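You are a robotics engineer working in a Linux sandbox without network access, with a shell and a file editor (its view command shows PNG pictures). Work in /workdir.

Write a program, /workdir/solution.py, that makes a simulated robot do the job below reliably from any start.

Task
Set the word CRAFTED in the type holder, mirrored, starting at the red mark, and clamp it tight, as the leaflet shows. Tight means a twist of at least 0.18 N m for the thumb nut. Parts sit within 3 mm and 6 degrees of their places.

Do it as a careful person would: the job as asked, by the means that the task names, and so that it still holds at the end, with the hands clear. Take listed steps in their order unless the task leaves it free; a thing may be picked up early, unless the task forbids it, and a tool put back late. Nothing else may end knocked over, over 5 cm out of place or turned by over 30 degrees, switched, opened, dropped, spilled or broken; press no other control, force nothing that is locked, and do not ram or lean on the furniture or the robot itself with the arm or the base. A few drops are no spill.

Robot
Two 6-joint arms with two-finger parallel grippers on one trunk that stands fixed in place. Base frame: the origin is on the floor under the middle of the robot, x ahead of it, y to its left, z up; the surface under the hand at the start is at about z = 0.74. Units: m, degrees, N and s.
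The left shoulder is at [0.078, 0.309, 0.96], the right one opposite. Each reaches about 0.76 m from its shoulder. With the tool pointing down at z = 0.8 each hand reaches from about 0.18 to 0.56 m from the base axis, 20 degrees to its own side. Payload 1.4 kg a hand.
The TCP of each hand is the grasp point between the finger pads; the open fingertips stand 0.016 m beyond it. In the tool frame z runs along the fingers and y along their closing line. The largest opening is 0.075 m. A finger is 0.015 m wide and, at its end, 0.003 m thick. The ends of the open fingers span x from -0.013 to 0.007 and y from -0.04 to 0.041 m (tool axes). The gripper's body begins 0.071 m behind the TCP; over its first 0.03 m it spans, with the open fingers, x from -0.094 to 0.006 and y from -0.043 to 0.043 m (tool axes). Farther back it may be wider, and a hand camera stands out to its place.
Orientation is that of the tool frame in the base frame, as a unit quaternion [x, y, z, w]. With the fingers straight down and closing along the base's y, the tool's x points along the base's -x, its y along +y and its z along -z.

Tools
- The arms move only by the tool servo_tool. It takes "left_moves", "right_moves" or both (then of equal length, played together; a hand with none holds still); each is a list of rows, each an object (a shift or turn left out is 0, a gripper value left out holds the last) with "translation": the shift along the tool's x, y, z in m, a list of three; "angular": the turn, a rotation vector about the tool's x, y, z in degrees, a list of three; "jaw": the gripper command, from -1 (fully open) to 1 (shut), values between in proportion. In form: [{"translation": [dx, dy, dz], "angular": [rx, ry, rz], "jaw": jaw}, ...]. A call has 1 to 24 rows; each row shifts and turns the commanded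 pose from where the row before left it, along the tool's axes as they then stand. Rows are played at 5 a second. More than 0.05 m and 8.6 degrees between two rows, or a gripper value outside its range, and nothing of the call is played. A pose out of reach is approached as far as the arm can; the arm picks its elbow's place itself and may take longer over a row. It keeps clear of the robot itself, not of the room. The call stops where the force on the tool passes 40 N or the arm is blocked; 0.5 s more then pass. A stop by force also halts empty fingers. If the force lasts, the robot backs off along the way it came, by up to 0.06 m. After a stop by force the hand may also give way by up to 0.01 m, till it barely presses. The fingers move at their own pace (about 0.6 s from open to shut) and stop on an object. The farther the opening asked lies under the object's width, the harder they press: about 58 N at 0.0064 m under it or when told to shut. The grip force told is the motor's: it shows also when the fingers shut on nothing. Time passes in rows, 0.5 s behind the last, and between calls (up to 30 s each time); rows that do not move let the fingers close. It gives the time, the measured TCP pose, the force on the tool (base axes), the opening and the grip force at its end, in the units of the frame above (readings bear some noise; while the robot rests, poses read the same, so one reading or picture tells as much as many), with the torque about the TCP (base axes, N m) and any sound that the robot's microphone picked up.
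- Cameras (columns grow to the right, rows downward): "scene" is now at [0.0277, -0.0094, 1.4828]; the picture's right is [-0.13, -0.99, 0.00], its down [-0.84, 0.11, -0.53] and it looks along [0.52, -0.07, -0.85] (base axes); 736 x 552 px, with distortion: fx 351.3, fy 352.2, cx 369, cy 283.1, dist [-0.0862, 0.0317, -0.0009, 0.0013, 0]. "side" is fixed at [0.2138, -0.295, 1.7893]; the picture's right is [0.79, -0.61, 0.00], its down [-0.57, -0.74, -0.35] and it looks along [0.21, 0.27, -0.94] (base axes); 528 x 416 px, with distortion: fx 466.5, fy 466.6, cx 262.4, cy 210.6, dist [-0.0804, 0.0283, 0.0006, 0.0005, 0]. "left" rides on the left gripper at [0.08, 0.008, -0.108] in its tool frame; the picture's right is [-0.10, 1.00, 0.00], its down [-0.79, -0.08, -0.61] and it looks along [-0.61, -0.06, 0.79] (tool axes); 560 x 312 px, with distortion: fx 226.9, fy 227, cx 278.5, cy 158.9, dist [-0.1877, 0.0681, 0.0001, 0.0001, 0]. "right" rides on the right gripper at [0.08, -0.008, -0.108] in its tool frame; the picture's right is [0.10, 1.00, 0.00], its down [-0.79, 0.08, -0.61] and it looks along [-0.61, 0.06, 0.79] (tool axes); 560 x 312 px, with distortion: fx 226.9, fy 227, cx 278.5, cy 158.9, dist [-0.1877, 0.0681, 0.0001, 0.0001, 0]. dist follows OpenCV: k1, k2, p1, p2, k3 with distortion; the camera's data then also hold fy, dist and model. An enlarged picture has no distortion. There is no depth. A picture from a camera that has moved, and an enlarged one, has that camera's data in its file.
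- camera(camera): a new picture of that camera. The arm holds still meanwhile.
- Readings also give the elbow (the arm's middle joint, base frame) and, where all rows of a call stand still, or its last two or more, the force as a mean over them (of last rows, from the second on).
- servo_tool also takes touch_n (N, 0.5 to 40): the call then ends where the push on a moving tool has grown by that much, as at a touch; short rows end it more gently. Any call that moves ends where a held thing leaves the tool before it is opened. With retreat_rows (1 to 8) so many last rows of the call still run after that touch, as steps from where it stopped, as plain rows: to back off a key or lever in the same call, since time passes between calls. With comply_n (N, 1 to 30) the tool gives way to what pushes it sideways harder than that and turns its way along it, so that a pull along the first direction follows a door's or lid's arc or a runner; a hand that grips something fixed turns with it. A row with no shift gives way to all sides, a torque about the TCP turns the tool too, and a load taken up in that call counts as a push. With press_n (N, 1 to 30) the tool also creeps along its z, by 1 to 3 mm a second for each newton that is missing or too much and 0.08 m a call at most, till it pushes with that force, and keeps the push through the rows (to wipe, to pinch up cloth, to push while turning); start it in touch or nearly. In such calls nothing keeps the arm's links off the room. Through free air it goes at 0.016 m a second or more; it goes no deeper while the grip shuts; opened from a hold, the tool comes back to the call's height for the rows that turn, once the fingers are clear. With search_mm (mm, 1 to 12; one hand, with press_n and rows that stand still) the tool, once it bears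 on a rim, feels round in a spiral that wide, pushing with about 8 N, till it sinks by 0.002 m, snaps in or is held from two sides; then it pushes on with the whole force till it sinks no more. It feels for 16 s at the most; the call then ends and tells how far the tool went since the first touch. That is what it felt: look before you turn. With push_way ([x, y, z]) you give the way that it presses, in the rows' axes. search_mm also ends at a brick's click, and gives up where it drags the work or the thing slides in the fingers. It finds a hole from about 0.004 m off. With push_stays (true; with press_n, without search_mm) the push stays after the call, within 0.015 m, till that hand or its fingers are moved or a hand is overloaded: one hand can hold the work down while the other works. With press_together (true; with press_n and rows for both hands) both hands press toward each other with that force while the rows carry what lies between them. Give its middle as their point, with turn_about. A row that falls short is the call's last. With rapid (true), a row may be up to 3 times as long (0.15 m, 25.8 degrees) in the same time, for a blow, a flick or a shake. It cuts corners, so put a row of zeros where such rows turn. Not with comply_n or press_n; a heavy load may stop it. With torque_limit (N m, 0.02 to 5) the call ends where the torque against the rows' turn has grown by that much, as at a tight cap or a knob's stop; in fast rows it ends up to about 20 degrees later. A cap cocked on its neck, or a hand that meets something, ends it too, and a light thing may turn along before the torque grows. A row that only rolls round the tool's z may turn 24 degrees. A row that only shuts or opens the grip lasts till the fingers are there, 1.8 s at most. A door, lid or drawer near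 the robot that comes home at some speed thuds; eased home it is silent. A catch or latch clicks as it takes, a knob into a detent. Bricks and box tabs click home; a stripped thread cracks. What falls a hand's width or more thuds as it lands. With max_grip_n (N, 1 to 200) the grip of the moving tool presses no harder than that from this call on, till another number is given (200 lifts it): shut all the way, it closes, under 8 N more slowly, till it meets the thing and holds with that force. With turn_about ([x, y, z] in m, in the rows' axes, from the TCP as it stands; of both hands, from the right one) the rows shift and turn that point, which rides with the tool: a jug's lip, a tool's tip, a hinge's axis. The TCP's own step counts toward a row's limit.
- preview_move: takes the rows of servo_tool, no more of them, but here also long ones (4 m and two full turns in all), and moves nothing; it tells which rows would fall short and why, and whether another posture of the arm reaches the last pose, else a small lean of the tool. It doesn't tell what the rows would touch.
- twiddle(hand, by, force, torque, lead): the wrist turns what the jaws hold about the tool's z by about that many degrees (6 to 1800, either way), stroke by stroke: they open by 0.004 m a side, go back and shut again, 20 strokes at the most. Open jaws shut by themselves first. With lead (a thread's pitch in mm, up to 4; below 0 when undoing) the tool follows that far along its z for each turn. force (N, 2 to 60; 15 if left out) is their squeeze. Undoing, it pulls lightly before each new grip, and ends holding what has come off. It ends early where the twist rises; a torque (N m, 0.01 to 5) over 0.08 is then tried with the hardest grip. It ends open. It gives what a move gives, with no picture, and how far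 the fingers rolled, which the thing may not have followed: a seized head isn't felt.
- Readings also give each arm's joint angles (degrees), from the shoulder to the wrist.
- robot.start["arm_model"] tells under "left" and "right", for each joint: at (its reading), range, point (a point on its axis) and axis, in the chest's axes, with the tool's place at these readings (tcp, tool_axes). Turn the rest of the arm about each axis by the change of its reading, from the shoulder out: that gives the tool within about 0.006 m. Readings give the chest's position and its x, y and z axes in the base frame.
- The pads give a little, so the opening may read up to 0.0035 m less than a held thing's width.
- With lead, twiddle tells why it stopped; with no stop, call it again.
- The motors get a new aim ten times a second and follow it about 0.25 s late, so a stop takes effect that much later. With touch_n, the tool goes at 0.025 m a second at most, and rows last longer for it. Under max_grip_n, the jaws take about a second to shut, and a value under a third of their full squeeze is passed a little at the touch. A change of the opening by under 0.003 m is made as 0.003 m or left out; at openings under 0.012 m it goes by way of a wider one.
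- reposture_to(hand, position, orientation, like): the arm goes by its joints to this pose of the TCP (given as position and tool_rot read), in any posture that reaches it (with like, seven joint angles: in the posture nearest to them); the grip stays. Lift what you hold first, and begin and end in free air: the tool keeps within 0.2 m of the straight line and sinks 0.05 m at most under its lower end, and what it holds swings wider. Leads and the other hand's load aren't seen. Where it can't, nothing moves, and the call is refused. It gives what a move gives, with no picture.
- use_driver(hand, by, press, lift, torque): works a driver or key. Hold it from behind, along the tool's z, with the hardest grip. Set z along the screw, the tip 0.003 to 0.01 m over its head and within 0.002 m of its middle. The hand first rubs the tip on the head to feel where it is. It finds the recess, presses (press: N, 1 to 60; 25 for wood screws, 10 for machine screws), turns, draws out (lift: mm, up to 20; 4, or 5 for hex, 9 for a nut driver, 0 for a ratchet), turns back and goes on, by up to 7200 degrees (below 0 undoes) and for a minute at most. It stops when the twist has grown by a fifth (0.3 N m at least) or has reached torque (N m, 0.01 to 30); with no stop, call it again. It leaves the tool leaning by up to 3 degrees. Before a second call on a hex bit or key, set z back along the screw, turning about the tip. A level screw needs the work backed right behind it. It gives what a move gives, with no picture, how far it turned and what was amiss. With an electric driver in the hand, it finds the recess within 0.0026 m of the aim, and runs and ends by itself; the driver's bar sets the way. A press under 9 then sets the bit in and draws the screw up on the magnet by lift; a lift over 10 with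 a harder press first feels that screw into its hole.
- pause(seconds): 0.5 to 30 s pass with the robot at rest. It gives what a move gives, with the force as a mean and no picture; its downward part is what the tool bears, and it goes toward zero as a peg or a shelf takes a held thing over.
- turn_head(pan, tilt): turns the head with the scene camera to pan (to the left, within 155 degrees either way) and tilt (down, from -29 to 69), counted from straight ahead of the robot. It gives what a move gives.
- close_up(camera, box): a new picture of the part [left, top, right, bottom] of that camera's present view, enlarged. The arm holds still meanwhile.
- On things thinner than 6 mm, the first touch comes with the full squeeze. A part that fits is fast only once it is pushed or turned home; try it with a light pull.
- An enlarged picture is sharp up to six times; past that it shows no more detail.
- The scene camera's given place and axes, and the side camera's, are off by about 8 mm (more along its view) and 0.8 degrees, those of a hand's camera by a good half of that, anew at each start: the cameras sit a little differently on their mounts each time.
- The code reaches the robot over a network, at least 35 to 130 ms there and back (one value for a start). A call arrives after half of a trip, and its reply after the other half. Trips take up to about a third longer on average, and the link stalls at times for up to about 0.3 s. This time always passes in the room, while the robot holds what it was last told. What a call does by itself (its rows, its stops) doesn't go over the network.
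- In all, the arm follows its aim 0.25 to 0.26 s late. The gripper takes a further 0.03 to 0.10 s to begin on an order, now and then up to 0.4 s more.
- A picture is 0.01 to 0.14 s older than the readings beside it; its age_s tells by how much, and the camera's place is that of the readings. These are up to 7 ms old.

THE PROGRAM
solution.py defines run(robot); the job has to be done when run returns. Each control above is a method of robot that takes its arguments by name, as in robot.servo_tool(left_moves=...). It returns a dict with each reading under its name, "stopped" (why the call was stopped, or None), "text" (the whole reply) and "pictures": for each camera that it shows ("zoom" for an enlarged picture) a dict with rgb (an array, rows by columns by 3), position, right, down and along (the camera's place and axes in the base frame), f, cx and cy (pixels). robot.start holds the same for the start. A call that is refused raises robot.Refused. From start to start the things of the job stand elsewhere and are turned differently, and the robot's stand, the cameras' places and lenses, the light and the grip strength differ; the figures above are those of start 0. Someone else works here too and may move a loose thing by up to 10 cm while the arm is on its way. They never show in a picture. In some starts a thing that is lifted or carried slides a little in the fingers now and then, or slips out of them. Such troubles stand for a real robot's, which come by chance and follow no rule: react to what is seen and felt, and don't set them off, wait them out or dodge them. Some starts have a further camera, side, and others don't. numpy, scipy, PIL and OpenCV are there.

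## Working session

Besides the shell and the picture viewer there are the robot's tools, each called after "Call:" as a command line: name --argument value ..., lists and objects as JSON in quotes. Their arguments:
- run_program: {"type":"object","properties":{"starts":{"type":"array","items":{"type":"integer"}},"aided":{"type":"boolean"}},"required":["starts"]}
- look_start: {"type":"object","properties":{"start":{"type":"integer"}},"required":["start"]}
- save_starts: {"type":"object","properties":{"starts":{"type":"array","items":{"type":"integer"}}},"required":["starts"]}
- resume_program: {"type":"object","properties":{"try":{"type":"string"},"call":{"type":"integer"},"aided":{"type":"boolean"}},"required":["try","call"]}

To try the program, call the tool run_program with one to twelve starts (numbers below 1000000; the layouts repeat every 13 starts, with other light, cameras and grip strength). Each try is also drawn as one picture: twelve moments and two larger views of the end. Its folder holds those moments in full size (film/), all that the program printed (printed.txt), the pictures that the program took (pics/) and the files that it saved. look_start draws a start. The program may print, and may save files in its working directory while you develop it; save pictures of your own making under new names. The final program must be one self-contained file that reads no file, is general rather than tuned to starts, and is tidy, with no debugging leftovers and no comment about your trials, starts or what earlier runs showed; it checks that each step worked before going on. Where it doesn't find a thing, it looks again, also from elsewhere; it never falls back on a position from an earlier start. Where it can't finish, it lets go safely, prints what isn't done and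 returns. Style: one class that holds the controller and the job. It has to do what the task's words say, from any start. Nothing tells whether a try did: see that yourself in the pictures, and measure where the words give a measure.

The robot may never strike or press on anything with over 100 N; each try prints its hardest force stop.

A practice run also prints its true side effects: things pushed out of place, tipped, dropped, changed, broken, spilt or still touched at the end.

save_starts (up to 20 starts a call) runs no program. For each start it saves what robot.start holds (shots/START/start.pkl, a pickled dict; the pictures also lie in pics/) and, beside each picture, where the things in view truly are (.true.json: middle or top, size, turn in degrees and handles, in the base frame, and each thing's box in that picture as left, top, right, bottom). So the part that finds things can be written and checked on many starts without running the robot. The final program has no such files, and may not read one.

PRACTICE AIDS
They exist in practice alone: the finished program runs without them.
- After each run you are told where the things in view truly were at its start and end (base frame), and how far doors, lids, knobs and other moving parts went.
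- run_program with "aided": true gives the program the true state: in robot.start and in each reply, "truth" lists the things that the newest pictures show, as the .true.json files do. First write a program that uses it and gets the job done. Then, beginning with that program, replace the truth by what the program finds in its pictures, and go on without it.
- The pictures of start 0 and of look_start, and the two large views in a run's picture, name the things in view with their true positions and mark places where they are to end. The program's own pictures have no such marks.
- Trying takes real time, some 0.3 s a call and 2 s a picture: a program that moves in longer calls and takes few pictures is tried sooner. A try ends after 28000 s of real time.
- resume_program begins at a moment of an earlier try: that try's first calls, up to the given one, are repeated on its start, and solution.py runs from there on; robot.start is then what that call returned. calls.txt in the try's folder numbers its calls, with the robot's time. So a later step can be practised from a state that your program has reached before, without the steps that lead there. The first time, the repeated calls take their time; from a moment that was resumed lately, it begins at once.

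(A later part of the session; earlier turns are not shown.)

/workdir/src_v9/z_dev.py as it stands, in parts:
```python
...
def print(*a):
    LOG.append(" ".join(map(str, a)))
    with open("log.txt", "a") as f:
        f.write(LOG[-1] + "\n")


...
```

```bash
cd /workdir && cat > chk.py <<'E'
import ast,re,sys,collections,builtins
s=open('final.py').read(); t=ast.parse(s)
names=[]
for n in t.body:
    if isinstance(n,(ast.FunctionDef,ast.ClassDef)): names.append(n.name)
    if isinstance(n,ast.ClassDef):
        names+= [m.name for m in n.body if isinstance(m,ast.FunctionDef)]
    if isinstance(n,ast.Assign):
        for x in n.targets:
            names+=[k.id for k in ast.walk(x) if isinstance(k,ast.Name)]
    if isinstance(n,(ast.Import,ast.ImportFrom)):
        names+=[a.asname or a.name for a in n.names]
print('unused top:',[n for n in names if len(re.findall(r'\b'+n+r'\b',s))<2])
print('dups',[k for k,v in collections.Counter(names).items() if v>1])
top=set(names)|set(dir(builtins))
for f in ast.walk(t):
    if isinstance(f,ast.FunctionDef):
        st={k.id for k in ast.walk(f) if isinstance(k,ast.Name) and isinstance(k.ctx,ast.Store)}|{a.arg for g in ast.walk(f) if isinstance(g,(ast.FunctionDef,ast.Lambda)) for a in g.args.args+g.args.kwonlyargs+([g.args.vararg] if g.args.vararg else [])+([g.args.kwarg] if g.args.kwarg else [])}
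        ld={k.id for k in ast.walk(f) if isinstance(k,ast.Name) and isinstance(k.ctx,ast.Load)}
        u=st-ld-{'_','self'}
        if u: print('unused local',f.name,u)
attrs=set(re.findall(r'self\.(\w+)',s))
for a in attrs:
    if len(re.findall(r'\.'+a+r'\b',s))<2 and a not in names: print('attr once',a)
E
python3 chk.py; sed -n 892,1500p final.py
```

```text
unused top: ['__init__']
dups []
unused local examine_grey {'points'}
class Typesetter:
    """Sets the word in the holder and clamps it: look at the table, do the next thing that is missing, look again."""

    def __init__(self, robot):
        self.robot = robot
        self.reply = robot.start
        self.lenses = robot.start["pictures"]
        self.arms = [self.new_arm(name) for name in ARM_BASES]
        self.head = None
        self.overview = None
        self.holder = self.plate = self.plate_home = self.turning = None
        self.fixtures, self.boards, self.loose, self.row = [], [], [], []
        self.nuts, self.tight, self.nut_rests, self.failed_grips = {}, [], [], []
        self.plate_on = False
        self.detours = self.stalls = 0

    # ------------------------------------------------------------ readings and motion

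    def new_arm(self, name):
        base = np.add(ARM_BASES[name], [0, 0, self.reply["chest position"][2]])
        T = self.reading(name)
        q = ik(base, T)
        return Record(name=name, base=base, outward=np.sign(base[1]), read=q, slack=np.zeros(6), goal=q, aim=T, way=np.zeros(6), lag=LAG_ON.copy(),
                      error=np.zeros(15), doubt=ARM_DOUBT.copy(), looked_from=q, eye=inv(T) @ camera_pose(self.lenses[name]),
                      opening=0.075, held=None, hold=None, hold_known=False, refuge=None, parked=False, calibrated=False)

    def reading(self, name):
        return pose(self.reply[name + "_position"], Rotation.from_quat(self.reply[name + "_tool_rot"]).as_matrix())

    def call(self, control, **arguments):
        reply = getattr(self.robot, control)(**arguments)
        if "left_position" in reply:
            self.reply = reply
            for arm in self.arms:
                arm.read = ik(arm.base, self.reading(arm.name))
                arm.opening = reply[arm.name + "_gripper_width"]
        return reply

    def true_pose(self, arm, q):
        """Where the fingers are when the links stand at q, by what the hand's camera has shown so far."""
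        return nudged(shifted(fk(arm.base, q + arm.error[:6]), arm.error[6:9]), arm.error[9:])

    def tool(self, arm):
        return self.true_pose(arm, arm.read + arm.slack)

    def joints_for(self, arm, T):
        """The joint readings at which the fingers come to T, at the end of an exact move."""
        return ik(arm.base, shifted(nudged(T, -arm.error[9:]), -arm.error[6:9])) - arm.error[:6] + APPROACH * PLAY

    def play(self, arm, rows, **options):
        """Send rows to the robot. Gives the reason if the arm stopped early; the command then rests at the measured pose."""
        arm.parked = False
        for first in range(-(-len(rows) % 24), len(rows), 24):
            reply = self.call("servo_tool", **{arm.name + "_moves": rows[max(first, 0):first + 24]}, **options)
            stopped = reply["stopped"] or "fell short" * any("out of reach" in key for key in reply)
            if stopped:
                arm.goal, arm.aim, arm.way = arm.read, self.reading(arm.name), np.zeros(6)
                return stopped
        return None

    def follow(self, arm, path, jaw=None, **options):
        """Lead the joints along a path, each aimed ahead by its lag."""
        rows = []
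        for q in path:
            q = np.clip(q, *JOINT_RANGE)
            arm.way = np.where(np.abs(q - arm.goal) > 0.03, np.sign(q - arm.goal), arm.way)
            rows += rows_to(arm, fk(arm.base, q + arm.way * np.where(arm.way == APPROACH, arm.lag, LAG_BACK)))
            arm.slack, arm.goal = np.clip(arm.slack - (q - arm.goal), -PLAY, PLAY), q
        if jaw is not None:
            rows[0]["jaw"] = jaw
        return self.play(arm, rows, **options)

    def relax(self, arm):
        """Take the command back to where the hand is, so that it neither presses nor springs when the jaws open."""
        arm.goal, arm.way = arm.read, np.zeros(6)
        self.play(arm, rows_to(arm, self.reading(arm.name)))

    def aim_afresh(self, arm):
        """Set the robot's command outright to the arm's goal; rows only change it, and it is altered where they fall short."""
        T = fk(arm.base, arm.goal)
        with suppress(self.robot.Refused):
            self.call("reposture_to", hand=arm.name, position=T[:3, 3].tolist(), like=self.reply[arm.name + "_joint angles"],
                      orientation=Rotation.from_matrix(T[:3, :3]).as_quat().tolist())
            arm.aim, arm.way = T, np.zeros(6)

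    def move(self, arm, path, **options):
        if min(q[2] for q in path) < min(JOINT_RANGE[0, 2], arm.goal[2]) - 0.5:
            setback(f"the {arm.name} arm doesn't reach that far")
        if stopped := self.follow(arm, path, **options):
            setback(f"the {arm.name} arm {stopped}")

    def set_jaw(self, arm, opening, **options):
        self.call("servo_tool", **{arm.name + "_moves": [{"jaw": jaw_for(opening)}] * 7}, **options)

    def upwards(self, arm, rise, step=0.012):
        count = int(abs(rise) / step) + 1
        return [lifted(arm.base, arm.goal, rise * (i + 1) / count) for i in range(count)]

    def hand_cloud(self, arm):
        """Points of the hand and of what it holds, in the tool frame."""
        points = list(hand_points(round(arm.opening / MM)))
        if arm.held:
            points.append(apply(arm.hold, arm.held.form.corners))
        return np.concatenate(points)

    def travel(self, arm, q, jaw=None):
        """Go to joints q, or to straight above them, just high enough to pass over everything."""
        cloud = self.hand_cloud(arm)

        def lowest(joints):
            return apply(self.true_pose(arm, joints), cloud)[:, 2].min()

        def route(corners):
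            line = [p for a, b in zip(corners, corners[1:]) for p in between(a, b, int(np.max(np.abs(b - a) / [4, 5, 6, 7, 7, 7.5])) + 1)]
            heights = np.linspace(*np.maximum([lowest(arm.goal), lowest(q)], TRAVEL_HEIGHT), len(line) + 1)[1:]
            return [lifted(arm.base, p, height - lowest(p)) for p, height in zip(line, heights)]

        def room(path):
            return clearance(np.array([apply(self.true_pose(arm, p), cloud) for p in path]), self.fixtures + [STAND]).min()

        def drawn_in(joints):
            return joints + 0.5 * (np.r_[joints[0], 15, 95, 55, joints[4:]] - joints)

        path = route([arm.goal, q])
        if room(path) < 0.015:
            path = max(path, route([arm.goal, drawn_in(arm.goal), drawn_in(q), q]), key=room)
        rise = TRAVEL_HEIGHT - lowest(arm.goal)
        self.move(arm, (self.upwards(arm, rise) if rise > 0.002 else []) + path, jaw=jaw)

    def settle(self, arm, q, across=0.004, along=0.004):
        """Come down on joints q from just above, and again while the readings are off by too much across or along the way.

        Gives False if the hand keeps stopping short, as on something that is in its way.
        """
        short = 0
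        for attempt in range(6):
            height = fk(arm.base, arm.goal)[2, 3] - fk(arm.base, q)[2, 3]
            path = self.upwards(arm, 0.036 - height) if height < 0.03 else []
            top, middle = lifted(arm.base, q, max(height, 0.036)) - APPROACH * BACK_OFF, lifted(arm.base, q, 0.021)
            start = path[-1] if path else arm.goal
            path += between(start, top - APPROACH * 0.2, int(np.abs(top - start).max() / 3) + 1)
            self.move(arm, path + [top] + between(top, middle, 5) + between(middle, q, 5))
            miss, slack = gap(fk(arm.base, q), fk(arm.base, arm.read)), 1 + 0.1 * attempt
            if miss[2] < 0.009:
                arm.lag = np.clip(arm.lag + 0.33 * APPROACH * (q - arm.read), LAG_ON - 1.2, LAG_ON + 1.2)
            short = short + 1 if miss[2] > max(0.005, along * slack) else 0
            if short == 3 or "leant on" in self.reply["text"]:
                return False
            if np.linalg.norm(miss[:2]) < across * slack and abs(miss[2]) < along * slack:
                break
        return True

    def park(self, arm):
        if not arm.parked:
            self.travel(arm, np.array([40 * arm.outward, -5, 105, 73, 0, 0]))
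            self.aim_afresh(arm)
            self.fade_error(arm)
            arm.parked = True

    def hover(self, arm, q, jaw=None):
        """With the other arm out of the way, come to rest above joints q. It ends with an exact move, so that a look from there holds."""
        for other in self.arms:
            if other is not arm:
                self.park(other)
        self.travel(arm, q, jaw)
        self.settle(arm, arm.goal, 0.008, 0.006)

    # ------------------------------------------------------------ pictures

    def zoom(self, camera, eye, point, times):
        """A view of a camera at pose eye, enlarged around a point."""
        lens = self.lenses[camera]
        local = apply(inv(eye), point)
        xy = local[:2] / max(local[2], 0.02)
        xy /= max(1.0, np.linalg.norm(xy) / 1.3)
        r2 = xy @ xy
        pixel = np.array([lens["cx"], lens["cy"]]) + lens["f"] * xy * (1 + lens["dist"][0] * r2 + lens["dist"][1] * r2 * r2)
        size = np.array(lens["rgb"].shape[1::-1])
        half = size / times / 2
        pixel = np.clip(pixel, half, size - half)
        return view_of(self.call("close_up", camera=camera, box=np.r_[pixel - half, pixel + half].tolist())["pictures"]["zoom"], eye)

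    def obstacles(self, without=None):
        items = [self.holder, self.plate, *self.row, *self.nuts.values(), *self.loose, *self.fixtures]
        items = [item for item in items if item and not (item.name == "unknown" and self.on_holder(item))]
        return [item for item in items if item is not without and all(item is not arm.held for arm in self.arms)]

    def mounted(self):
        """What sits in its place in the holder."""
        return [*self.row, *[self.plate] * self.plate_on, *self.nuts.values()]

    def members(self, item):
        """The things that are measured as one with a thing: the holder goes with what sits still in it."""
        return [item] + [part for part in self.mounted() if item is self.holder and part is not self.turning]

    def assembly(self, item):
        return joined([(part.form, inv(item.T) @ part.T) for part in self.members(item)]) if item is self.holder else item.form

    def covers(self, arm, item):
        """What may hide parts of a thing from the hand's camera."""
        tool, skipped = self.tool(arm), self.fixtures + self.members(item)
        parts = [(other.form, other.T) for other in self.obstacles(item) if other not in skipped and apart(other.T, item.T) < 0.2]
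        if arm.held and arm.held is not item:
            parts.append((arm.held.form, tool @ arm.hold))
        return parts + [(finger_shape(round(arm.opening / MM, 1)), tool)]

    def calibrate_eye(self, arm):
        """Find where the hand's camera really sits, from its view of the fingertips."""
        self.travel(arm, ik(arm.base, pose([0.36, 0.2 * arm.outward, TABLE + 0.13], hand_turn(0, -5))))
        sights = []
        for opening in (0.016, 0.04, 0.075):
            self.set_jaw(arm, opening + 0.001)
            view = self.zoom(arm.name, arm.eye, [0, 0, 0.003], 3.2)
            sights.append((view, [(finger_shape(round(arm.opening / MM, 1)), pose())]))
        view, ((form, _),) = sights[-1]
        starts = [best_shift(view, form, pose(arm.eye[:3, 2] * depth * MM), (), 0.014)[1] for depth in range(-15, 16, 5)]
        fits = [refine(sights, T, pose(), spread_of(0.01, 0.2), reaches=(10, 8, 6, 6, 4, 4, 3, 2, 2)) for T in starts]
        best = max(fits, key=lambda result: result.support)
        if best.support < 0.4:
            setback(f"the {arm.name} camera doesn't show the fingertips clearly")
        arm.eye = inv(best.T) @ arm.eye

    def error_map(self, arm, item):
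        """How a thing's seen pose shifts with each part of the arm's error."""
        lever = np.eye(6)
        lever[:3, 3:] = np.cross(item.T[:3, 3] - self.tool(arm)[:3, 3], np.eye(3))
        return lever @ np.hstack([jacobian(arm.base, arm.read + arm.error[:6]), np.eye(6)[:, :3], np.eye(6)])

    def fade_error(self, arm):
        """What was known of the arm's error fades with the way that the arm has come since."""
        keep = np.exp(-np.linalg.norm(arm.read - arm.looked_from) / 40)
        fade = np.diag([1] * 9 + [keep] * 6)
        arm.error, arm.looked_from = fade @ arm.error, arm.read
        fresh = block_diag(np.eye(6) * 0.1 ** 2, np.eye(3) * 1e-7, (1 - keep ** 2) * LOCAL_DOUBT + spread_of(0.0008, 0.15))
        arm.doubt = fade @ arm.doubt @ fade + fresh

    def glance(self, arm, point, times):
        """A new view of the hand's camera."""
        self.fade_error(arm)
        return self.zoom(arm.name, self.tool(arm) @ arm.eye, point, times)

    def look(self, arm, item, reach, view):
        """Find a thing in a view of the hand's camera, and share what differs between the thing's pose and the arm's error."""
        view.T = self.tool(arm) @ arm.eye
        H = self.error_map(arm, item)
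        spread = item.doubt + H @ arm.doubt @ H.T
        found = locate(view, self.assembly(item), item.T, 4 * spread, self.covers(arm, item), reach)
        if found.support < 0.42 or found.count < 40:
            return False
        seen = inv(view.T) @ found.T
        along = np.r_[unit(item.T[:3, 3] - view.T[:3, 3]), 0, 0, 0]
        noise = found.spread + spread_of(0.0001, 0.1) + np.outer(along, along) * 0.0005 ** 2
        miss = gap(item.T, found.T)
        own = item.doubt
        if miss @ np.linalg.solve(spread + noise, miss) > 40:
            own = own + spread_of([0.02, 0.02, 0.004], [3, 3, 20])
        weight = np.linalg.inv(own + H @ arm.doubt @ H.T + noise)
        before = item.T
        for _ in range(3):
            miss = gap(item.T, self.tool(arm) @ arm.eye @ seen)
            arm.error = arm.error - arm.doubt @ H.T @ weight @ miss
            item.T = nudged(item.T, own @ weight @ miss)
        for part in self.mounted() * (item is self.holder):
            part.T = item.T @ inv(before) @ part.T
        arm.doubt = arm.doubt - arm.doubt @ H.T @ weight @ H @ arm.doubt
        view.T = self.tool(arm) @ arm.eye
        return True

    def look_at_held(self, arm, view):
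        """Measure how the held thing sits in the fingers. Once that is known, its distance is kept unless it has clearly slid."""
        tool, item = self.tool(arm), arm.held
        view.T, item.T = tool @ arm.eye, tool @ arm.hold
        axes, covers = block_diag(tool[:3, :3], tool[:3, :3]), self.covers(arm, item)
        free = axes @ spread_of([0.002, 0.0007, 0.002], [1.5, 5, 1.5]) @ axes.T
        found = locate(view, item.form, item.T, free, covers, 0.006, axis=tool[:3, 1])
        if arm.hold_known:
            along = np.r_[unit(item.T[:3, 3] - view.T[:3, 3]), 0, 0, 0]
            same = fit(view, item.form, item.T, spread_of(0.0002, 0.3) - np.outer(along, along) * 0.000199 ** 2, covers, reaches=(3, 2, 2))
            found = found if found.support > same.support + 0.12 else same
< truncated lines 283-390 >
...plate_on, self.row, self.nuts = None, None, False, [], {}
            setback("the holder is not to be seen")
        level = flat([*found.T[:2, 3], TABLE], yaw_of(found.T))
        view.T = level @ inv(found.T) @ view.T
        if self.holder is None:
            self.head = sight.view.T = view.T
        for part in self.mounted():
            part.T = level @ inv(self.holder.T) @ part.T
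        self.holder = thing("holder", form, level, doubt=spread_of([0.0015, 0.0015, 0.0005], [0.15, 0.15, 0.8]))
        sight.close_views.append(view)
        return view

    def plate_hints(self, sight):
        """Close views of the long dark things, each with the pose that the plate would have there; a part of it may lie on the holder."""
        for bar in dark_bars(sight, [self.holder] + [item for item in self.fixtures if item.name == "leaflet"], 0.1 * self.stalls):
            hidden = turn("z", bar.yaw)[:2, 0] * max(PLATE_LENGTH - bar.length, 0) / 2
            middle = min(bar.middle + hidden, bar.middle - hidden, key=lambda place: apart(place, self.holder.T))
            sight.close_views.append(sight.closer([*middle, TABLE + 0.016]))
            yield sight.close_views[-1], flat([*middle, TABLE + 0.016], wrap(bar.yaw + 90, 180) - 90)

    def rested(self, view, T):
        """The lowest pose on the same line of sight as T at which the plate cuts through nothing."""
        poses = np.array([pose(on_plane(view, project(view, T[:3, 3]), TABLE + z), T[:3, :3]) for z in np.arange(100) * MM])
        points = placed(poses, plate_shape().points[::3])
        return poses[np.argmax((clearance(points, [self.holder, *self.row, *self.boards]) > -0.0015) & (points[..., 2].min(1) > TABLE - 0.001))]

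    def find_plate(self, sight):
        """Find the plate lying level on its rails or on the table."""
        form, self.plate, self.plate_on = plate_shape(), None, False
        for view, T in self.plate_hints(sight):
            on_board = clearance(np.array([[[*T[:2, 3], TABLE]]]), self.boards)[0] < 0.005
            start = pose(on_plane(view, project(view, T[:3, 3]), TABLE + (BOARD + RAILS) * on_board), T[:3, :3])
            found = locate(view, form, start, spread_of([0.01, 0.01, 0.0001], [0.1, 0.1, 3]), (), 0.015)
            if found.support > 0.5 and self.rested(view, found.T)[2, 3] < found.T[2, 3] + 0.002:
                self.plate = thing("plate", form, found.T, doubt=spread_of([0.002, 0.002, 0.003], [0.7, 0.7, 1]), support=found.support)
                if self.plate_home is None and on_board:
                    self.plate_home = found.T
                return

    def fit_fallen(self, view, T):
        """Fit the plate as it may have fallen near pose T: turned, canted about its length, and with an end raised."""
        form, covers = plate_shape(), [(item.form, item.T) for item in [self.holder, *self.row]]
        turned = [T @ pose(R=turn("z", yaw) @ turn("x", cant)) for yaw, cant in product(range(-12, 13, 2), (-25, 0, 35))]
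        guesses = sorted((best_shift(view, form, start, (), 0.05) for start in turned), key=lambda guess: -guess[0])
        starts = [pose(guess[:3, 3], turn(view.T[:3, 1], pitch) @ guess[:3, :3] @ turn("x", cant))
                  for (_, guess), pitch, cant in product(guesses[:4], (0, -12, 12), (-20, 0, 20, 35))]
        for keep in (12, 4, 1):
            fits = [fit(view, form, self.rested(view, start), spread_of([0.01, 0.01, 0.002], 8), covers, 0.005, (8, 6, 4, 3, 2, 2)) for start in starts]
            fits.sort(key=lambda found: -found.support)
            starts = [found.T for found in fits[:keep]]
        return fits[0]

    def read_plate(self, sight, close):
        """Find the plate seated on the holder, or else fallen on it or on other things."""
        form, seat, covers = plate_shape(), self.holder.T @ pose([0, 0, PLATE_SEAT * MM]), [(item.form, item.T) for item in self.row]
        if self.plate is None and fit(close, form, seat, spread_of(0.0003, 0.2), covers, reaches=(3, 2, 2)).support > 0.48:
            self.plate, self.plate_on = thing("plate", form, seat), True
            return
        hints = [(close, seat @ pose([0, -0.01, 0])), *self.plate_hints(sight)]
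        found = max((self.fit_fallen(*hint) for hint in hints), key=lambda result: result.support)
        if found.support > (self.plate.support + 0.08 if self.plate else 0.62 - 0.01 * self.stalls):
            self.plate = thing("plate", form, found.T, doubt=spread_of(0.004, 4))

    def read_row(self, view):
        """The pieces that stand in the slot in their order. One that is short of its place counts if the next one can push it up."""
        holder, known, self.row = self.holder.T, len(self.row), []
        for index, name in enumerate(ROW):
            form, T = piece_shape(name), self.face_in_slot(view, name) if name in GLYPHS else holder @ packed(name)
            if T is None:
                break
            covers = [(self.holder.form, holder), (plate_shape(), holder @ pose([0, 0, PLATE_SEAT * MM]))]
            covers += [(item.form, item.T) for item in self.row[-1:]]
            found = fit(view, form, T, spread_of([0.003, 0.003, 0.0001], [0.3, 0.3, 3]), covers, 0.003 * (name == SPACER))
            x, y, _ = apply(inv(holder @ packed(name)), found.T[:3, 3])
            play = 0.003 if index < known or name == SPACER else min(0.0012 + 0.0004 * self.stalls, 0.0026)
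            room = sum(WIDTHS[other] for other in ROW[index + 2:]) * MM - 0.008
            if name == SPACER and (found.support < 0.5 or any(item.name == SPACER and item.sure for item in self.loose)):
                break
            if found.support < 0.35 or abs(y) > 0.0013 or not -max(play, room) < x < 0.003:
                break
            self.row.append(thing(name, form, holder @ packed(name) @ pose([x, 0, 0])))

    def face_in_slot(self, view, name):
        """The pose of a letter whose face shows the right way round at its place in the row, or a little short of it."""
        T = self.holder.T @ packed(name)
        for short in (0.001, 0.007):
            match = read_face(view, apply(T, [-short, 0, 0]), T[2, 3] + 0.03, 0.004, name)
            if match.name == name and match.score > 0.55 and abs(wrap(match.yaw - yaw_of(T))) < 15:
                return flat([*match.place, T[2, 3]], yaw_of(T))
        return None

    def read_studs(self, view):
        """The nuts that sit on the studs."""
        self.nuts = {}
        for side in (1, -1) * self.plate_on:
            fits = [fit(view, nut_shape(), self.holder.T @ pose([side * STUD_AT * MM, 0, z * MM]), spread_of([0.0002, 0.0002, 0.002], 0.3))
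                    for z in (PLATE_TOP, PLATE_TOP + 3, THREAD_START)]
            found = max(fits, key=lambda result: result.support)
            if found.support > 0.45 and found.T[2, 3] < TABLE + (THREAD_START + 2) * MM:
                self.nuts[side] = thing("nut", nut_shape(), found.T, doubt=spread_of([0.0002, 0.0002, 0.002], 0.5))

    def unexplained(self, sight):
        """The part of a view where a loose thing may yet be found."""
        view, seen = sight.view, sight.materials
        holder = silhouette(view, self.holder, 2)
        free = sight.table & (~holder | seen.brass | (seen.light > np.median(np.r_[seen.light[holder], 0]) + 0.5))
        for item in [*self.row, *self.nuts.values(), *self.loose, *self.fixtures[:-len(self.boards) or None]]:
            free &= ~silhouette(view, item, 2)
        if self.plate and not self.plate_on:
            free &= ~silhouette(view, self.plate, 2) | morph(seen.brass, cv2.MORPH_OPEN, 4)
        for x in (-STUD_AT, STUD_AT):
            free &= ~filled(view, project(view, apply(self.holder.T, np.array(box(x - 3, x + 3, -3, 3, HOLDER_TOP, STUD_TOP)) * MM)), 2)
        for arm in self.arms:
            fingers, body = (apply(self.tool(arm), points) for points in hand_points(round(arm.opening / MM)))
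            for points in np.split(fingers, 2) + [body] * arm.parked:
                free &= ~filled(view, project(view, points), 6)
        return free

    def find_loose(self, sight):
        """Name the small brass and grey things that aren't known yet."""
        view, seen, free = sight.view, sight.materials, self.unexplained(sight)
        bare = ~np.any([silhouette(view, item, 4) for item in [self.holder, *self.boards]], 0)
        for mask, least, examine in ((seen.brass | seen.wood & bare, 1e-4, self.examine_brass), (seen.grey, 0.5e-4, self.examine_grey)):
            for _ in range(25):
                left = blobs(morph(mask & free, cv2.MORPH_OPEN, 2))
                if not left:
                    break
                centre = on_plane(view, left[0].mean(0), TABLE + 0.018)
                if len(left[0]) * (np.linalg.norm(centre - view.T[:3, 3]) / view.f) ** 2 < least:
                    break
                item = examine(close_view(sight, centre), centre, on_plane(view, left[0], TABLE + 0.018))
                if item and silhouette(view, item, 2)[tuple(left[0].astype(int).T[::-1])].mean() > 0.15:
                    item.sure = item.stance == "upright" and item.support > 0.55 and not self.on_holder(item, 0.03)
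                    free &= ~silhouette(view, item, 2)
                else:
                    outline = oblong(view, left[0], TABLE + 0.015).corners
                    item = block("unknown", outline + 0.002 * unit(outline - outline.mean(0) + 1e-4), 0.03)
                    free &= ~filled(view, left[0], 1)
                self.loose.append(item)

    def examine_brass(self, view, centre, points):
        """The letter that stands near centre, or else how a brass piece lies there."""
        level = TABLE + 0.033
        match = read_face(view, read_face(view, centre, level, min(np.abs(points - centre).max(), 0.03)).place, level, 0.008)
        if match.score > 0.52:
            form, foot = piece_shape(match.name), self.footing(view, [*match.place, level], 0.03)
            found = fit(view, form, flat(foot, match.yaw), spread_of([0.002, 0.002, 0.0002], [0.3, 0.3, 5]))
            letter = thing(match.name, form, found.T, support=max(match.score, found.support))
            if match.score + found.support > 1.22 and self.has_room(letter):
                return letter
        return self.best_guess(view, centre, [("brass", piece_shape("brass"), stance) for stance in (*LYING, "head")], 0.4)

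    def examine_grey(self, view, centre, points):
        nut = self.best_guess(view, centre, kinds_of("nut")[:1], 0.35)
        if nut and nut.support > 0.55:
            return nut
        kinds = kinds_of("nut")[1:] if self.plate_on else kinds_of(SPACER)[:3]
        return self.best_guess(view, centre, kinds, nut.support + 0.1 if nut else 0.4) or nut

    def best_guess(self, view, centre, kinds, least, nearby=False, leans=(0,)):
        """Try each kind (name, shape, stance) at all yaws near a point; the best fit, if its support is enough.

        From nearby the search is wider and the thing's tilt is fitted too. What lies may be tried at further leans.
        """
        spread = spread_of([0.006, 0.006, 0.005], [12, 12, 10]) if nearby else spread_of([0.003, 0.003, 0.0002], [0.5, 0.5, 8])
        guesses = []
        for name, form, stance in kinds:
            for lean in leans if stance in LYING else (0,):
                R = turn("y", lean) @ STANCES[stance]
                height = np.ptp(form.corners @ R[2])
                foot = self.footing(view, centre, 0.7 * height)
                for yaw in range(0, 1 if (name, stance) == ("nut", "upright") else 360, 15):
                    score, T = best_shift(view, form, resting(form, R, foot, yaw), (), 0.016 if nearby else 0.008)
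                    T = resting(form, R, self.footing(view, middle_of(thing(name, form, T)), height / 2), yaw)
                    guesses.append((score, thing(name, form, T, stance)))
        best = None
        for _, item in sorted(guesses, key=lambda guess: -guess[0])[:10 * len(leans)]:
            found = fit(view, item.form, item.T, spread, reaches=(10, 8, 6, 5, 4, 3, 2, 2) if nearby else (5, 4, 3, 2, 2))
            item.T, item.support = found.T, found.support
            if found.support > least and self.has_room(item):
                best, least = item, found.support
        return best

    def has_room(self, item):
        """Whether a thing can be where it seems to be, and not inside the holder or what sits in it."""
        return clearance(middle_of(item)[None, None], [self.holder, *self.mounted()])[0] > 0.003

    def inspect(self, item, name):
        """Look at a doubtful thing from close by, to tell whether it is the one named and how it rests."""
        centre = middle_of(item)
        tools = np.array([pose(centre + 0.035 * UP, hand_turn(yaw, tilt)) for yaw in SWIVELS for tilt in (0, 10, 20, 30, 40, 50)])
        tools[:, :3, 3] += 0.02 * tools[:, :3, 0] - 0.02 * tools[:, :3, 2]
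        costs = np.array([self.reach_cost(arm, tools) for arm in self.arms]) + self.tightness(tools, 0.075, None)
        costs += np.abs(tools[:, 2, 0]) + np.cos(np.arange(len(tools)) * (1 + self.stalls)) * 0.2 * self.stalls
        a, k = np.unravel_index(costs.argmin(), costs.shape)
        found = None
        if np.isfinite(costs[a, k]):
            self.hover(self.arms[a], self.joints_for(self.arms[a], tools[k]), jaw=-1)
            view = self.glance(self.arms[a], centre, 2.2)
            found = self.best_guess(view, centre, kinds_of(name), 0.45, True, (0, -45, 45) if self.on_holder(item) else (0,))
        if found is None:
            item.name, item.tried = "unknown", item.tried + [name]
            return
        if name in GLYPHS and found.stance == "upright":
            face = apply(found.T, [0, 0, 0.03])
            match = read_face(view, face, face[2], 0.004)
            found.name, found.form = match.name, piece_shape(match.name)
            found.T = found.T @ flat((0, 0, 0), 90 * round((match.yaw - yaw_of(found.T)) / 90))
        found.sure, found.doubt, stance = True, spread_of(0.0015, 3), STANCES[found.stance]
        foot = self.footing(view, middle_of(found), np.ptp(found.form.corners @ stance[2]) / 2)
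        level = resting(found.form, stance, foot, heading(found.T[:3, :3] @ stance[0]))
        if lean_of(level @ inv(found.T)) < 9 and abs(level[2, 3] - found.T[2, 3]) < 0.008:
            found.T, found.doubt = level, spread_of([0.002, 0.002, 0.001], [0.7, 0.7, 2.5])
        self.loose = [other for other in self.loose if other is not item] + [found]

    def look_around(self):
        """Look over the table with the hands' cameras, for what the head doesn't show."""
        for arm in self.arms:
            for swing in (-35, -5, 25):
                self.hover(arm, np.array([swing * arm.outward, 20, 75, 55, 0, 0]), jaw=-1)
                ahead = self.tool(arm) @ arm.eye @ [0, 0, 0.2, 1]
                sight = sight_of(self.glance(arm, ahead[:3], 1.2), lambda point: self.glance(arm, point, 2.5))
                if self.plate is None:
```

```bash
cd /workdir && grep -n "def examine_grey" src/*.py && sed -i 's/def examine_grey(self, view, centre, points):/def examine_grey(self, view, centre, _points):/' src/f_survey.py && python3 build.py && cp final.py final_v3.py && cp final.py solution.py && cp -r src src_v10 && sed -n 1172,1285p final.py
```

```text
src/f_survey.py:239:    def examine_grey(self, view, centre, points):
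2063 lines; longest 152
            return False
        arm.hold, arm.hold_known = inv(tool) @ found.T, True
        return True

    def calibrate_arm(self, arm):
        """Learn the arm's joint offsets from the holder, seen from two postures."""
        towards = self.holder.T[:3, 3] - arm.base
        distance = min(np.linalg.norm(towards[:2]) - 0.06, 0.47)
        place = arm.base * [1, 1, 0] + turn("z", heading(towards)) @ [distance, 0, TABLE + 0.13]
        seen = 0
        for swivel, tilt in ((0, 18), (-35, 25), (30, 12), (0, 30)):
            self.hover(arm, self.joints_for(arm, pose(place, hand_turn(heading(towards) + swivel * arm.outward, tilt))))
            seen += self.look(arm, self.holder, 0.02 if seen else 0.05, self.glance(arm, middle_of(self.holder), 1.4))
            if seen == 2:
                return
        if not seen:
            setback(f"the {arm.name} camera doesn't find the holder")

    def calibrate(self, arm):
        if not arm.calibrated:
            self.calibrate_eye(arm)
            self.calibrate_arm(arm)
            self.park(arm)
            arm.calibrated = True

    # ------------------------------------------------------------ the survey of the table

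    def head_view(self, point, times):
        return self.zoom("scene", self.head, point, times)

    def survey(self):
        """Park the arms and bring the list of things up to date; loose things that look unchanged are not examined again."""
        for arm in self.arms:
            self.park(arm)
        if self.holder is None:
            self.call("turn_head", pan=(0, 15, -15)[self.stalls % 3], tilt=56)
            self.head, self.overview = camera_pose(self.call("camera", camera="scene")["pictures"]["scene"]), None
        view = self.head_view(OVERVIEW, 1.3)
        sight = sight_of(view, lambda point: self.head_view(point, 5.8))
        changed, self.overview = differences(self.overview, view), view
        self.loose = [item for item in self.loose if item.support > 0.5 and not (changed & silhouette(view, item, 2)).any()]
        close = self.find_holder(sight)
        self.find_fixtures(sight)
        if self.plate is None or self.on_holder(self.plate) or (changed & silhouette(view, self.plate, 4)).any():
            self.find_plate(sight)
        if len(self.row) == len(ROW) and (self.plate is None or self.plate.support < 0.66):
            self.read_plate(sight, close)
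        if len(self.row) < len(ROW) or self.plate and clearance(placed(self.plate.T[None], self.plate.form.points), self.row)[0] > 0.025:
            self.read_row(close)
        self.read_studs(close)
        self.find_loose(sight)

    def find_fixtures(self, sight):
        """The leaflet, the duster and the boards."""
        view, seen, free = sight.view, sight.materials, sight.table & ~silhouette(sight.view, self.holder, 2)
        self.fixtures, self.boards = [], []
        solid = morph(morph((seen.grey | seen.red) & free & (seen.light > -0.15), cv2.MORPH_CLOSE, 15), cv2.MORPH_OPEN, 17)
        for pixels in blobs(solid, 3000):
            points = on_plane(view, pixels, TABLE)[:, :2]
            right, left = (points[np.argmin(points @ [1, s])] for s in (1, -1))
            along = unit(left - right)
            back = np.array([along[1], -along[0]])
            right, left = (right + along * extreme + back * (np.quantile((points - right) @ back, 0.01) - 0.003)
                           for extreme in (-0.008, (left - right) @ along + 0.008))
            self.fixtures.append(block("leaflet", [right, left, left + 0.2 * back, right + 0.2 * back], 0.25, 0.1 * back))
            free &= ~silhouette(view, self.fixtures[-1], 1)
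        for pixels in blobs(morph(morph(seen.brass & free, cv2.MORPH_CLOSE, 3), cv2.MORPH_OPEN, 9), 1500):
            cloth = filled(view, pixels, 4) & ~seen.green
            outline = cv2.convexHull(on_plane(view, np.argwhere(cloth)[:, ::-1], TABLE)[:, :2].astype(np.float32))[:, 0]
            self.fixtures.append(block("duster", outline.astype(float), 0.034))
            free &= ~morph(cloth, cv2.MORPH_DILATE, 5)
        for pixels in blobs(morph(morph(seen.wood & free, cv2.MORPH_OPEN, 3), cv2.MORPH_CLOSE, 5), 2000):
            self.boards.append(block("board", oblong(view, pixels, TABLE + BOARD / 2).corners, BOARD))
        self.fixtures += self.boards

    def ground(self, place):
        """The height of the table, the board or the holder at a place."""
        supports = [self.holder, *self.boards, *[self.plate] * self.plate_on]
        return max(TABLE, *(1 - cast(item.form, item.T, [place[0], place[1], 1], -UP[None])[0][0] for item in supports))

    def footing(self, view, point, height):
        """Where a thing rests if a spot at this height over its foot is seen in line with a point."""
        for level in TABLE + np.array([SLOT_FLOOR * MM, PLATE_TOP * MM, HOLDER_TOP * MM, BOARD, 0]):
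            place = on_plane(view, project(view, point), level + height) - height * UP
            if abs(self.ground(place) - level) < 0.002:
                break
        return place

    def on_holder(self, item, margin=0.01):
        x, y, _ = np.abs(apply(inv(self.holder.T), middle_of(item)))
        return x < HOLDER_END * MM + margin and y < 0.03 + margin

    def find_holder(self, sight):
        """Find the holder by its shape and its red mark. Gives a close view of it, whose pose is put right by it."""
        marks = [on_plane(sight.view, pixels.mean(0), TABLE + 0.015) for pixels in blobs(sight.materials.red & sight.table, 30)]
        form, guesses = holder_shape(), holder_guesses(sight, marks)
        if self.holder:
            still = any(apart(apply(self.holder.T, RED_MARK), point) < 0.012 for point in marks)
            guesses.insert(0 if still else len(guesses), self.holder.T)
        for T in guesses:
            view = self.head_view(apply(T, [0, 0, 0.015]), 5.5)
            covers = [(item.form, T @ inv(self.holder.T) @ item.T) for item in self.mounted()] if self.holder else ()
            found = locate(view, form, T, spread_of([0.015, 0.015, 0.0003 if self.holder else 0.015], [0.3, 0.3, 3]), covers, 0.02)
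            if found.support > 0.35:
                break
        else:
            self.holder, self.plate, self.plate_on, self.row, self.nuts = None, None, False, [], {}
            setback("the holder is not to be seen")
        level = flat([*found.T[:2, 3], TABLE], yaw_of(found.T))
        view.T = level @ inv(found.T) @ view.T
        if self.holder is None:
            self.head = sight.view.T = view.T
        for part in self.mounted():
            part.T = level @ inv(self.holder.T) @ part.T
```

```bash
cd /workdir && sed -n 1500,1790p final.py
```

```text
                if self.plate is None:
                    self.find_plate(sight)
                self.find_loose(sight)

    def find(self, name, near):
        """The loose thing of this name that is nearest to a place; doubtful things are inspected until one is sure."""
        for looked_around in (False, True):
            alike = [name] + ["brass"] * (name in GLYPHS) + ["unknown"] + [SPACER, "nut"] * (name not in GLYPHS and looked_around)
            while candidates := [item for item in self.loose if item.name in alike and name not in item.tried]:
                item = min(candidates, key=lambda c: alike.index(c.name) + apart(middle_of(c), near) - self.on_holder(c) / 2)
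                if item.sure and item.name in alike[:1] + ["brass"]:
                    return item
                if item.sure:
                    item.tried = item.tried + [name]
                else:
                    self.inspect(item, name)
            if not looked_around:
                self.look_around()
        self.overview = None
        return setback(f"the {name} is not to be seen")

    def find_nut(self, near):
        """A nut looks the same from both faces, so which is its top is told by how it was last put down there."""
        nut = self.find("nut", near)
        last = next((T for T in self.nut_rests if apart(T, nut.T) < (0.1 if nut.stance == "side" else 0.03)), nut.T)
        if last[:3, 2] @ nut.T[:3, 2] < -0.5:
            nut.T, nut.stance = nut.T @ NUT_OVER, nut.stance.replace("upright", "head")
        return nut

    # ------------------------------------------------------------ planning

    def tightness(self, tools, opening, item, grace=0.0):
        """A cost for each of some tool poses: it grows as the hand nears other things, and where a grip has just failed."""
        fingers, body = (placed(tools, points) for points in hand_points(round(opening / MM)))
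        others = self.obstacles(item) + [STAND]
        room = np.minimum(clearance(fingers, others), np.minimum(clearance(body, others), body[..., 2].min(1) - TABLE) - 0.005)
        failures = sum(np.linalg.norm((tools - T) * [1, 1, 1, 8], axis=(1, 2)) < 0.2 for T in self.failed_grips)
        touches = (room < 0.001 - grace) | (fingers[..., 2].min(1) < TABLE - grace)
        return np.where(touches, np.inf, 2 * np.maximum(1 - room / 0.008, 0) ** 2 + failures)

    def reach_cost(self, arm, tools):
        nominal = tools.copy()
        nominal[..., :3, 3] -= arm.error[6:9]
        return strain(ik(arm.base, nominal) - arm.error[:6])

    def grace(self):
        """By how much tighter places are tried when the work stalls."""
        return np.clip(self.stalls - 3, 0, 3) * MM

    def grip_costs(self, item, swivels, spare, without):
        """What it costs each arm to have its hand on a thing, by swivel and tilt."""
        costs = np.full((len(self.arms), len(SWIVELS), len(TILTS)), np.inf)
        for k in np.flatnonzero(np.isin(SWIVELS, swivels)):
            tools = np.array([grip_on(item, SWIVELS[k], tilt) for tilt in TILTS])
            costs[:, k] = [self.reach_cost(arm, tools) + AWKWARD for arm in self.arms]
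            able = np.isfinite(costs[:, k]).any(0)
            width = width_across(item, tools[0])[1]
            costs[:, k, able] += self.tightness(tools[able], width + 2 * spare, without, self.grace())
            if spare:
                costs[:, k, able] += np.where(np.isinf(self.tightness(tools[able], width, without, self.grace() + MM)), 8, 0)
        return costs

    def spot_costs(self, arm, item):
        """How hard it is for an arm to work on a thing on the table, by spot, heading and tilt."""
        others = self.obstacles(item)
        near, far = (clearance(np.array([ring(*spot, TABLE + 0.003, radius, 12) for spot in SPOTS]), others) for radius in (0.02, 0.065))
        return self.reach_cost(arm, spot_tools()) + spot_penalties() + np.where(near < 0.02, np.inf, 1 - far / 0.03)[:, None, None]

    def plan(self, item, goal, wanted):
        """The next move that brings a thing towards its goal: straight there, or first to a free spot, turned or set upright."""
        swivels = SWIVELS if item.name == "nut" else (0, 180)
        turns = swivels if item.name in ("nut", SPACER) else (0,)
        ends = self.grip_costs(thing(item.name, item.form, goal), swivels, 0.0, item)
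        ends[..., TILTS > STRETCHED] = np.inf
        twins = np.array([np.roll(ends, -int(angle / 15), 1) for angle in turns])
        picks = self.grip_costs(item, SWIVELS, SPARE, item)
        if not is_round(item):
            picks += np.array([0, 3, 4, np.inf])[np.abs(wrap(SWIVELS, 90)).astype(int) // 15, None]
        direct = picks + twins
        twin, a, k, j = np.unravel_index(direct.argmin(), direct.shape)
        limit = direct.min() if wanted and lean_of(item.T) < 8 else np.inf
        detour = self.plan_detour(item, picks, twins.min(0), limit - 2 * self.detours)
        if detour or not np.isfinite(limit):
            return detour
        item.T = item.T @ flat((0, 0, 0), -turns[twin])
        return Record(arm=self.arms[a], grip=inv(item.T) @ grip_on(item, (SWIVELS[k] + turns[twin]) % 360, TILTS[j]), rest=None)

    def plan_detour(self, item, picks, ends, limit):
        """The best move to a free spot, if it and what must follow cost less than limit.

        An option holds the grips' costs, the tilt at which each is put down, the cost of going on from each spot and
        bearing, and by how many swivels the hand's heading leads that bearing. What doesn't stand is tipped by a quarter turn.
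        """
        efforts = np.array([self.spot_costs(arm, item) for arm in self.arms])
        then, squared = onward(efforts, ends), (np.arange(len(SWIVELS)) + 3) // 6 * 6
        options = [(picks, TILTS, then, squared)]
        if item.stance != "upright":
            then = np.minimum(then, then.min() + 4)
            then = np.roll(then + np.roll(then, 12, 1), 6 * (item.stance == "front"), 1) / 2
            if item.stance == "head":
                then = np.minimum(efforts[..., 0], np.roll(efforts[..., TILTS == STRETCHED][..., 0], 12, 2)).min(0)
            swing, allowed = (98, 20) if item.stance == "front" else (90, 12)
            options, rightings = [], np.full_like(picks, np.inf)
            for k, sign in ((0, 1), (12, -1)):
                tilts = np.clip(np.round((TILTS + sign * swing) / 5).astype(int) * 5, -35, 45)
                lean = np.abs(TILTS + sign * swing - tilts)
                extra = np.full(picks.shape[1:], np.inf)
                extra[... if is_round(item) else k] = np.where(lean > allowed, np.inf, 1.5 * (lean / allowed) ** 2)
                options.append((picks + extra, tilts, then, np.full_like(squared, k)))
                rest = (efforts + np.roll(then, k, 1)[..., None]).min((1, 2))[:, np.searchsorted(TILTS, tilts)]
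                rightings = np.minimum(rightings, extra + rest[:, None])
            options.append((picks, TILTS, onward(efforts, rightings), squared))
        best = None
        for takes, tilts, then, leads in options:
            a, k, j = np.nonzero(np.isfinite(takes))
            yaw = (leads[k, None] + np.arange(len(SWIVELS))) % len(SWIVELS)
            total = takes[a, k, j][:, None, None] + efforts[a[:, None], :, yaw, np.searchsorted(TILTS, tilts[j])[:, None]] + then.T
            for index in np.argsort(total, None)[:1500]:
                n, y, spot = np.unravel_index(index, total.shape)
                if total[n, y, spot] >= limit:
                    break
                pick = grip_on(item, SWIVELS[k[n]], TILTS[j[n]])
                hold = hold_on(item, pick)
                tool = set_down_pose(item.form, hold, SPOTS[spot], SWIVELS[yaw[n, y]], tilts[j[n]])
                cost = total[n, y, spot] + self.tightness(tool[None], width_across(item, pick)[1] + 2 * SPARE, item)[0]
                if cost < limit:
                    best, limit = Record(arm=self.arms[a[n]], grip=inv(item.T) @ pick, rest=tool @ hold), cost
        return best

    def plan_plate(self, plate, goal):
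        """The move of the plate to its goal, unless it lies on edge. Far away it is taken with a cant, which it may lose in the fingers."""
        if abs(plate.T[2, 1]) > 0.15:
            return None
        ways = np.array(list(product((0, 180), TILTS[TILTS >= 0], (0, -3, 3, -6, 6))))
        best, least = None, np.inf
        for along in (0.0, 0.012, -0.012, 0.024, -0.024, 0.036, -0.036):
            picks, squares = (np.array([plate_grip(plate, *way, along) for way in ways * [1, 1, k]]) for k in (1, 0))
            width = width_across(plate, squares[0])[1]
            awkward = ((ways[:, 1] - 15) / 35) ** 2 + (ways[:, 2] / 6) ** 2 + (along / 0.03) ** 2
            awkward += self.tightness(picks, width + 2 * SPARE, plate, self.grace())
            for arm, half in product(self.arms, (0, 180)):
                turned = plate.T @ flat((0, 0, 0), half)
                ends = [shifted(goal, 0.003 * UP) @ inv(turned) @ tools for tools in (picks, squares)]
                costs = awkward + self.reach_cost(arm, picks) + np.mean([self.reach_cost(arm, tools) for tools in ends], 0)
                costs += self.tightness(ends[0], width, plate)
                if costs.min() < least:
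                    best, least = Record(arm=arm, turned=turned, grip=inv(turned) @ picks[costs.argmin()], rest=None), costs.min()
        if best:
            plate.T = best.turned
        return best

    def plate_rests(self):
        """Where the plate can be laid down, each with a cost, the best first: its rails, and free spots on the table."""
        spots = np.array([flat([*spot, TABLE], yaw_of(self.holder.T)) for spot in SPOTS])
        room = clearance(placed(spots, plate_shape().points), self.obstacles(self.plate))
        costs = 4 - 100 * room + 5 * np.linalg.norm(SPOTS - (0.4, 0), axis=1)
        return [(self.plate_home, 0)] * (self.plate_home is not None) + [(spots[k], costs[k]) for k in np.argsort(costs) if room[k] > 0.015]

    def plan_plate_detour(self, plate):
        """The move of a plate that has no room at its sides: by an end, with one finger in its window, to its rails or a free spot."""
        ways = list(product((-PLATE_END, PLATE_END), (-90, 90), TILTS[TILTS >= -15]))
        grips = np.array([grip_pose((end, 0), yaw, tilt, 0.001, 0.004) for end, yaw, tilt in ways])
        opening = width_across(plate, plate.T @ grips[0])[1] + 2 * SPARE
        picks = self.tightness(plate.T @ grips, opening, plate, self.grace() + MM) + [((tilt - 35) / 25) ** 2 for _, _, tilt in ways]
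        best, least = None, np.inf
        for rest, extra in self.plate_rests():
            extra += 10 * (apart(rest, plate.T) < 0.01)
            for arm, turned in product(self.arms, (rest, rest @ flat((0, 0, 0), 180))):
                costs = extra + picks + self.reach_cost(arm, plate.T @ grips) + self.reach_cost(arm, turned @ grips)
                if costs.min() < least:
                    costs += self.tightness(turned @ grips, opening, plate)
                if costs.min() < least:
                    best, least = Record(arm=arm, grip=grips[costs.argmin()], rest=turned), costs.min()
        return best

    def refuge(self, arm, item):
        """Where the thing just taken can be put down if its move fails: back where it was, unless that is on the holder."""
        if not self.on_holder(item):
            return item.T
        if item.name == "plate":
            return next((T @ flat((0, 0, 0), 180 * (T[:3, 0] @ item.T[:3, 0] < 0)) for T, _ in self.plate_rests()), None)
        tilt = np.abs(TILTS - np.degrees(np.arcsin(-self.tool(arm)[2, 0]))).argmin()
        efforts = self.spot_costs(arm, item)[..., tilt]
        spot, yaw = np.unravel_index(efforts.argmin(), efforts.shape)
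        return set_down_pose(item.form, arm.hold, SPOTS[spot], SWIVELS[yaw], TILTS[tilt]) @ arm.hold

    def plan_strokes(self, nut):
        """The arm, tilt and headings of the widest stroke that turns a nut on its stud."""
        best = None
        for arm in self.arms:
            yaws = heading(nut.T[:3, 3] - arm.base) + np.arange(90, -91, -5)
            for tilt in range(10, 41, 5):
                tools = np.array([self.stroke_pose(nut, yaw, tilt) for yaw in yaws])
                cost = self.reach_cost(arm, tools) + 0.5 * self.tightness(tools, NUT_ROOM, nut)
                for limit in (0.2, 0.5, 1, 2):
                    for run in np.split(np.arange(len(yaws)), np.flatnonzero(np.diff(cost < limit)) + 1):
                        merit = len(run) - 0.2 * abs(tilt - 15) - 20 * limit
                        if len(run) > 8 and cost[run[0]] < limit and (best is None or merit > best.merit):
                            best = Record(arm=arm, nut=nut, tilt=tilt, first=yaws[run[0]], last=yaws[run[-1]], merit=merit)
        return best

    def stroke_pose(self, nut, yaw, tilt):
        return grip_pose(nut.T[:3, 3], yaw, tilt, nut.T[2, 3] + 0.004, nut.T[2, 3] + NUT_HEIGHT * MM)

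    # ------------------------------------------------------------ taking and putting

    def check_face(self, item, view):
        """Make sure from close by that a standing letter is the one it was taken for, and turned as it seemed."""
        if item.name in GLYPHS and item.stance == "upright":
            face = apply(item.T, [0, 0, 0.03])
            match = read_face(view, face, face[2], 0.002, item.name)
            if match.score > 0.55 and (match.name != item.name or abs(wrap(match.yaw - yaw_of(item.T))) > 45):
                setback(f"the {item.name} reads as something else from close by")

    def close_in(self, arm, item, grip):
        """Bring the open fingers round a thing, looking and correcting until they are at the grip."""
        for attempt in range(6):
            if not self.settle(arm, self.joints_for(arm, item.T @ grip), 0.0018, 0.0013):
                setback(f"something stops the hand above the {item.name}")
            if not self.look(arm, item, 0.005, self.glance(arm, middle_of(item), 1.5 if item.name == "plate" else 3.5)):
                setback(f"the {item.name} isn't between the fingers")
            miss = gap(item.T @ grip, self.tool(arm))[:3] / (1 + 0.12 * attempt + 0.5 * (item.stance in LYING))
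            if abs(miss[2]) < 0.0013 and np.linalg.norm(miss[:2]) < 0.002:
                return
        setback(f"the fingers don't get to the {item.name}")

    def take(self, arm, item, grip):
        """Pick a thing up; grip is the tool's pose in the thing's frame.

        Fingers that catch a piece's wide foot try again higher. On the thin plate they go deeper, or until they touch what is under it.
        """
        least, most = width_across(item, item.T @ grip)
        narrow, wide = (self.tightness((item.T @ grip)[None], most + 2 * spare, item)[0] for spare in (SPARE, AMPLE))
        opening, item.sure = most + 2 * (AMPLE if wide < narrow + 0.3 else SPARE), False
        self.failed_grips.append(item.T @ grip)
        self.hover(arm, self.joints_for(arm, item.T @ grip), jaw=jaw_for(opening))
        view = self.glance(arm, middle_of(item), 1.5 if item.name == "plate" else 2.4)
        if not self.look(arm, item, 0.018, view):
            setback(f"the {item.name} isn't where it was")
        self.check_face(item, view)
        for rise in (0.0, 0.0025):
            self.close_in(arm, item, inv(item.T) @ shifted(item.T @ grip, rise * UP))
            if item.name == "plate":
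                self.move(arm, self.upwards(arm, -0.004, 0.002))
            self.set_jaw(arm, 0, max_grip_n=40)
            if arm.opening < most + 0.001:
                break
            self.relax(arm)
            self.set_jaw(arm, opening)
        if not least - 0.004 < arm.opening < most + 0.001:
            setback(f"the grip on the {item.name} is wrong")
        arm.held, arm.hold, arm.hold_known = item, hold_on(item, self.tool(arm)), False
        item.T = self.tool(arm) @ arm.hold
        self.loose = [other for other in self.loose if other is not item]
        self.relax(arm)
        self.move(arm, self.upwards(arm, 0.02, 0.005))
        if arm.opening < least - 0.004:
            setback(f"the {item.name} slipped out")
        self.failed_grips = []

    def lower(self, arm, depth):
        """Go down by depth and a little more; gives how much of the depth is left, below 0 if nothing bears the hand."""
        start = fk(arm.base, arm.read)[2, 3]
        self.move(arm, self.upwards(arm, -depth - 0.008, 0.003))
        return depth - (start - fk(arm.base, arm.read)[2, 3])

    def let_go(self, arm):
        self.relax(arm)
        self.set_jaw(arm, min(arm.opening + 2 * SPARE, 0.075))
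        arm.held = None
        self.move(arm, self.upwards(arm, 0.03, 0.006))

    def feasible(self, arm, tool):
        """Whether the hand can bring what it holds to this pose of the tool."""
        return np.isfinite(self.reach_cost(arm, tool[None]) + self.tightness(tool[None], arm.opening, arm.held, 0.002))[0]

    def set_down(self, arm, rest):
        """Put the held thing down at about this pose. If it has slid in the fingers, the hand turns to make up for it where it can."""
        tool = rest @ inv(arm.hold)
        self.travel(arm, self.joints_for(arm, tool))
        if self.look_at_held(arm, self.glance(arm, self.tool(arm)[:3, 3], 1.3 if arm.held.name == "plate" else 3)):
            tool = rest @ inv(arm.hold) if self.feasible(arm, rest @ inv(arm.hold)) else tool
        feet = [apply(T, arm.held.form.corners)[:, 2].min() for T in (rest, tool @ arm.hold)]
        self.settle(arm, lifted(arm.base, self.joints_for(arm, tool), 0.008 + feet[0] - feet[1]))
        if self.lower(arm, 0.008) < -0.005:
            self.lower(arm, 0.0)
        if arm.held.name == "nut":
            self.nut_rests.insert(0, tool @ arm.hold)
        self.let_go(arm)

    # ------------------------------------------------------------ setting things in the holder
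```

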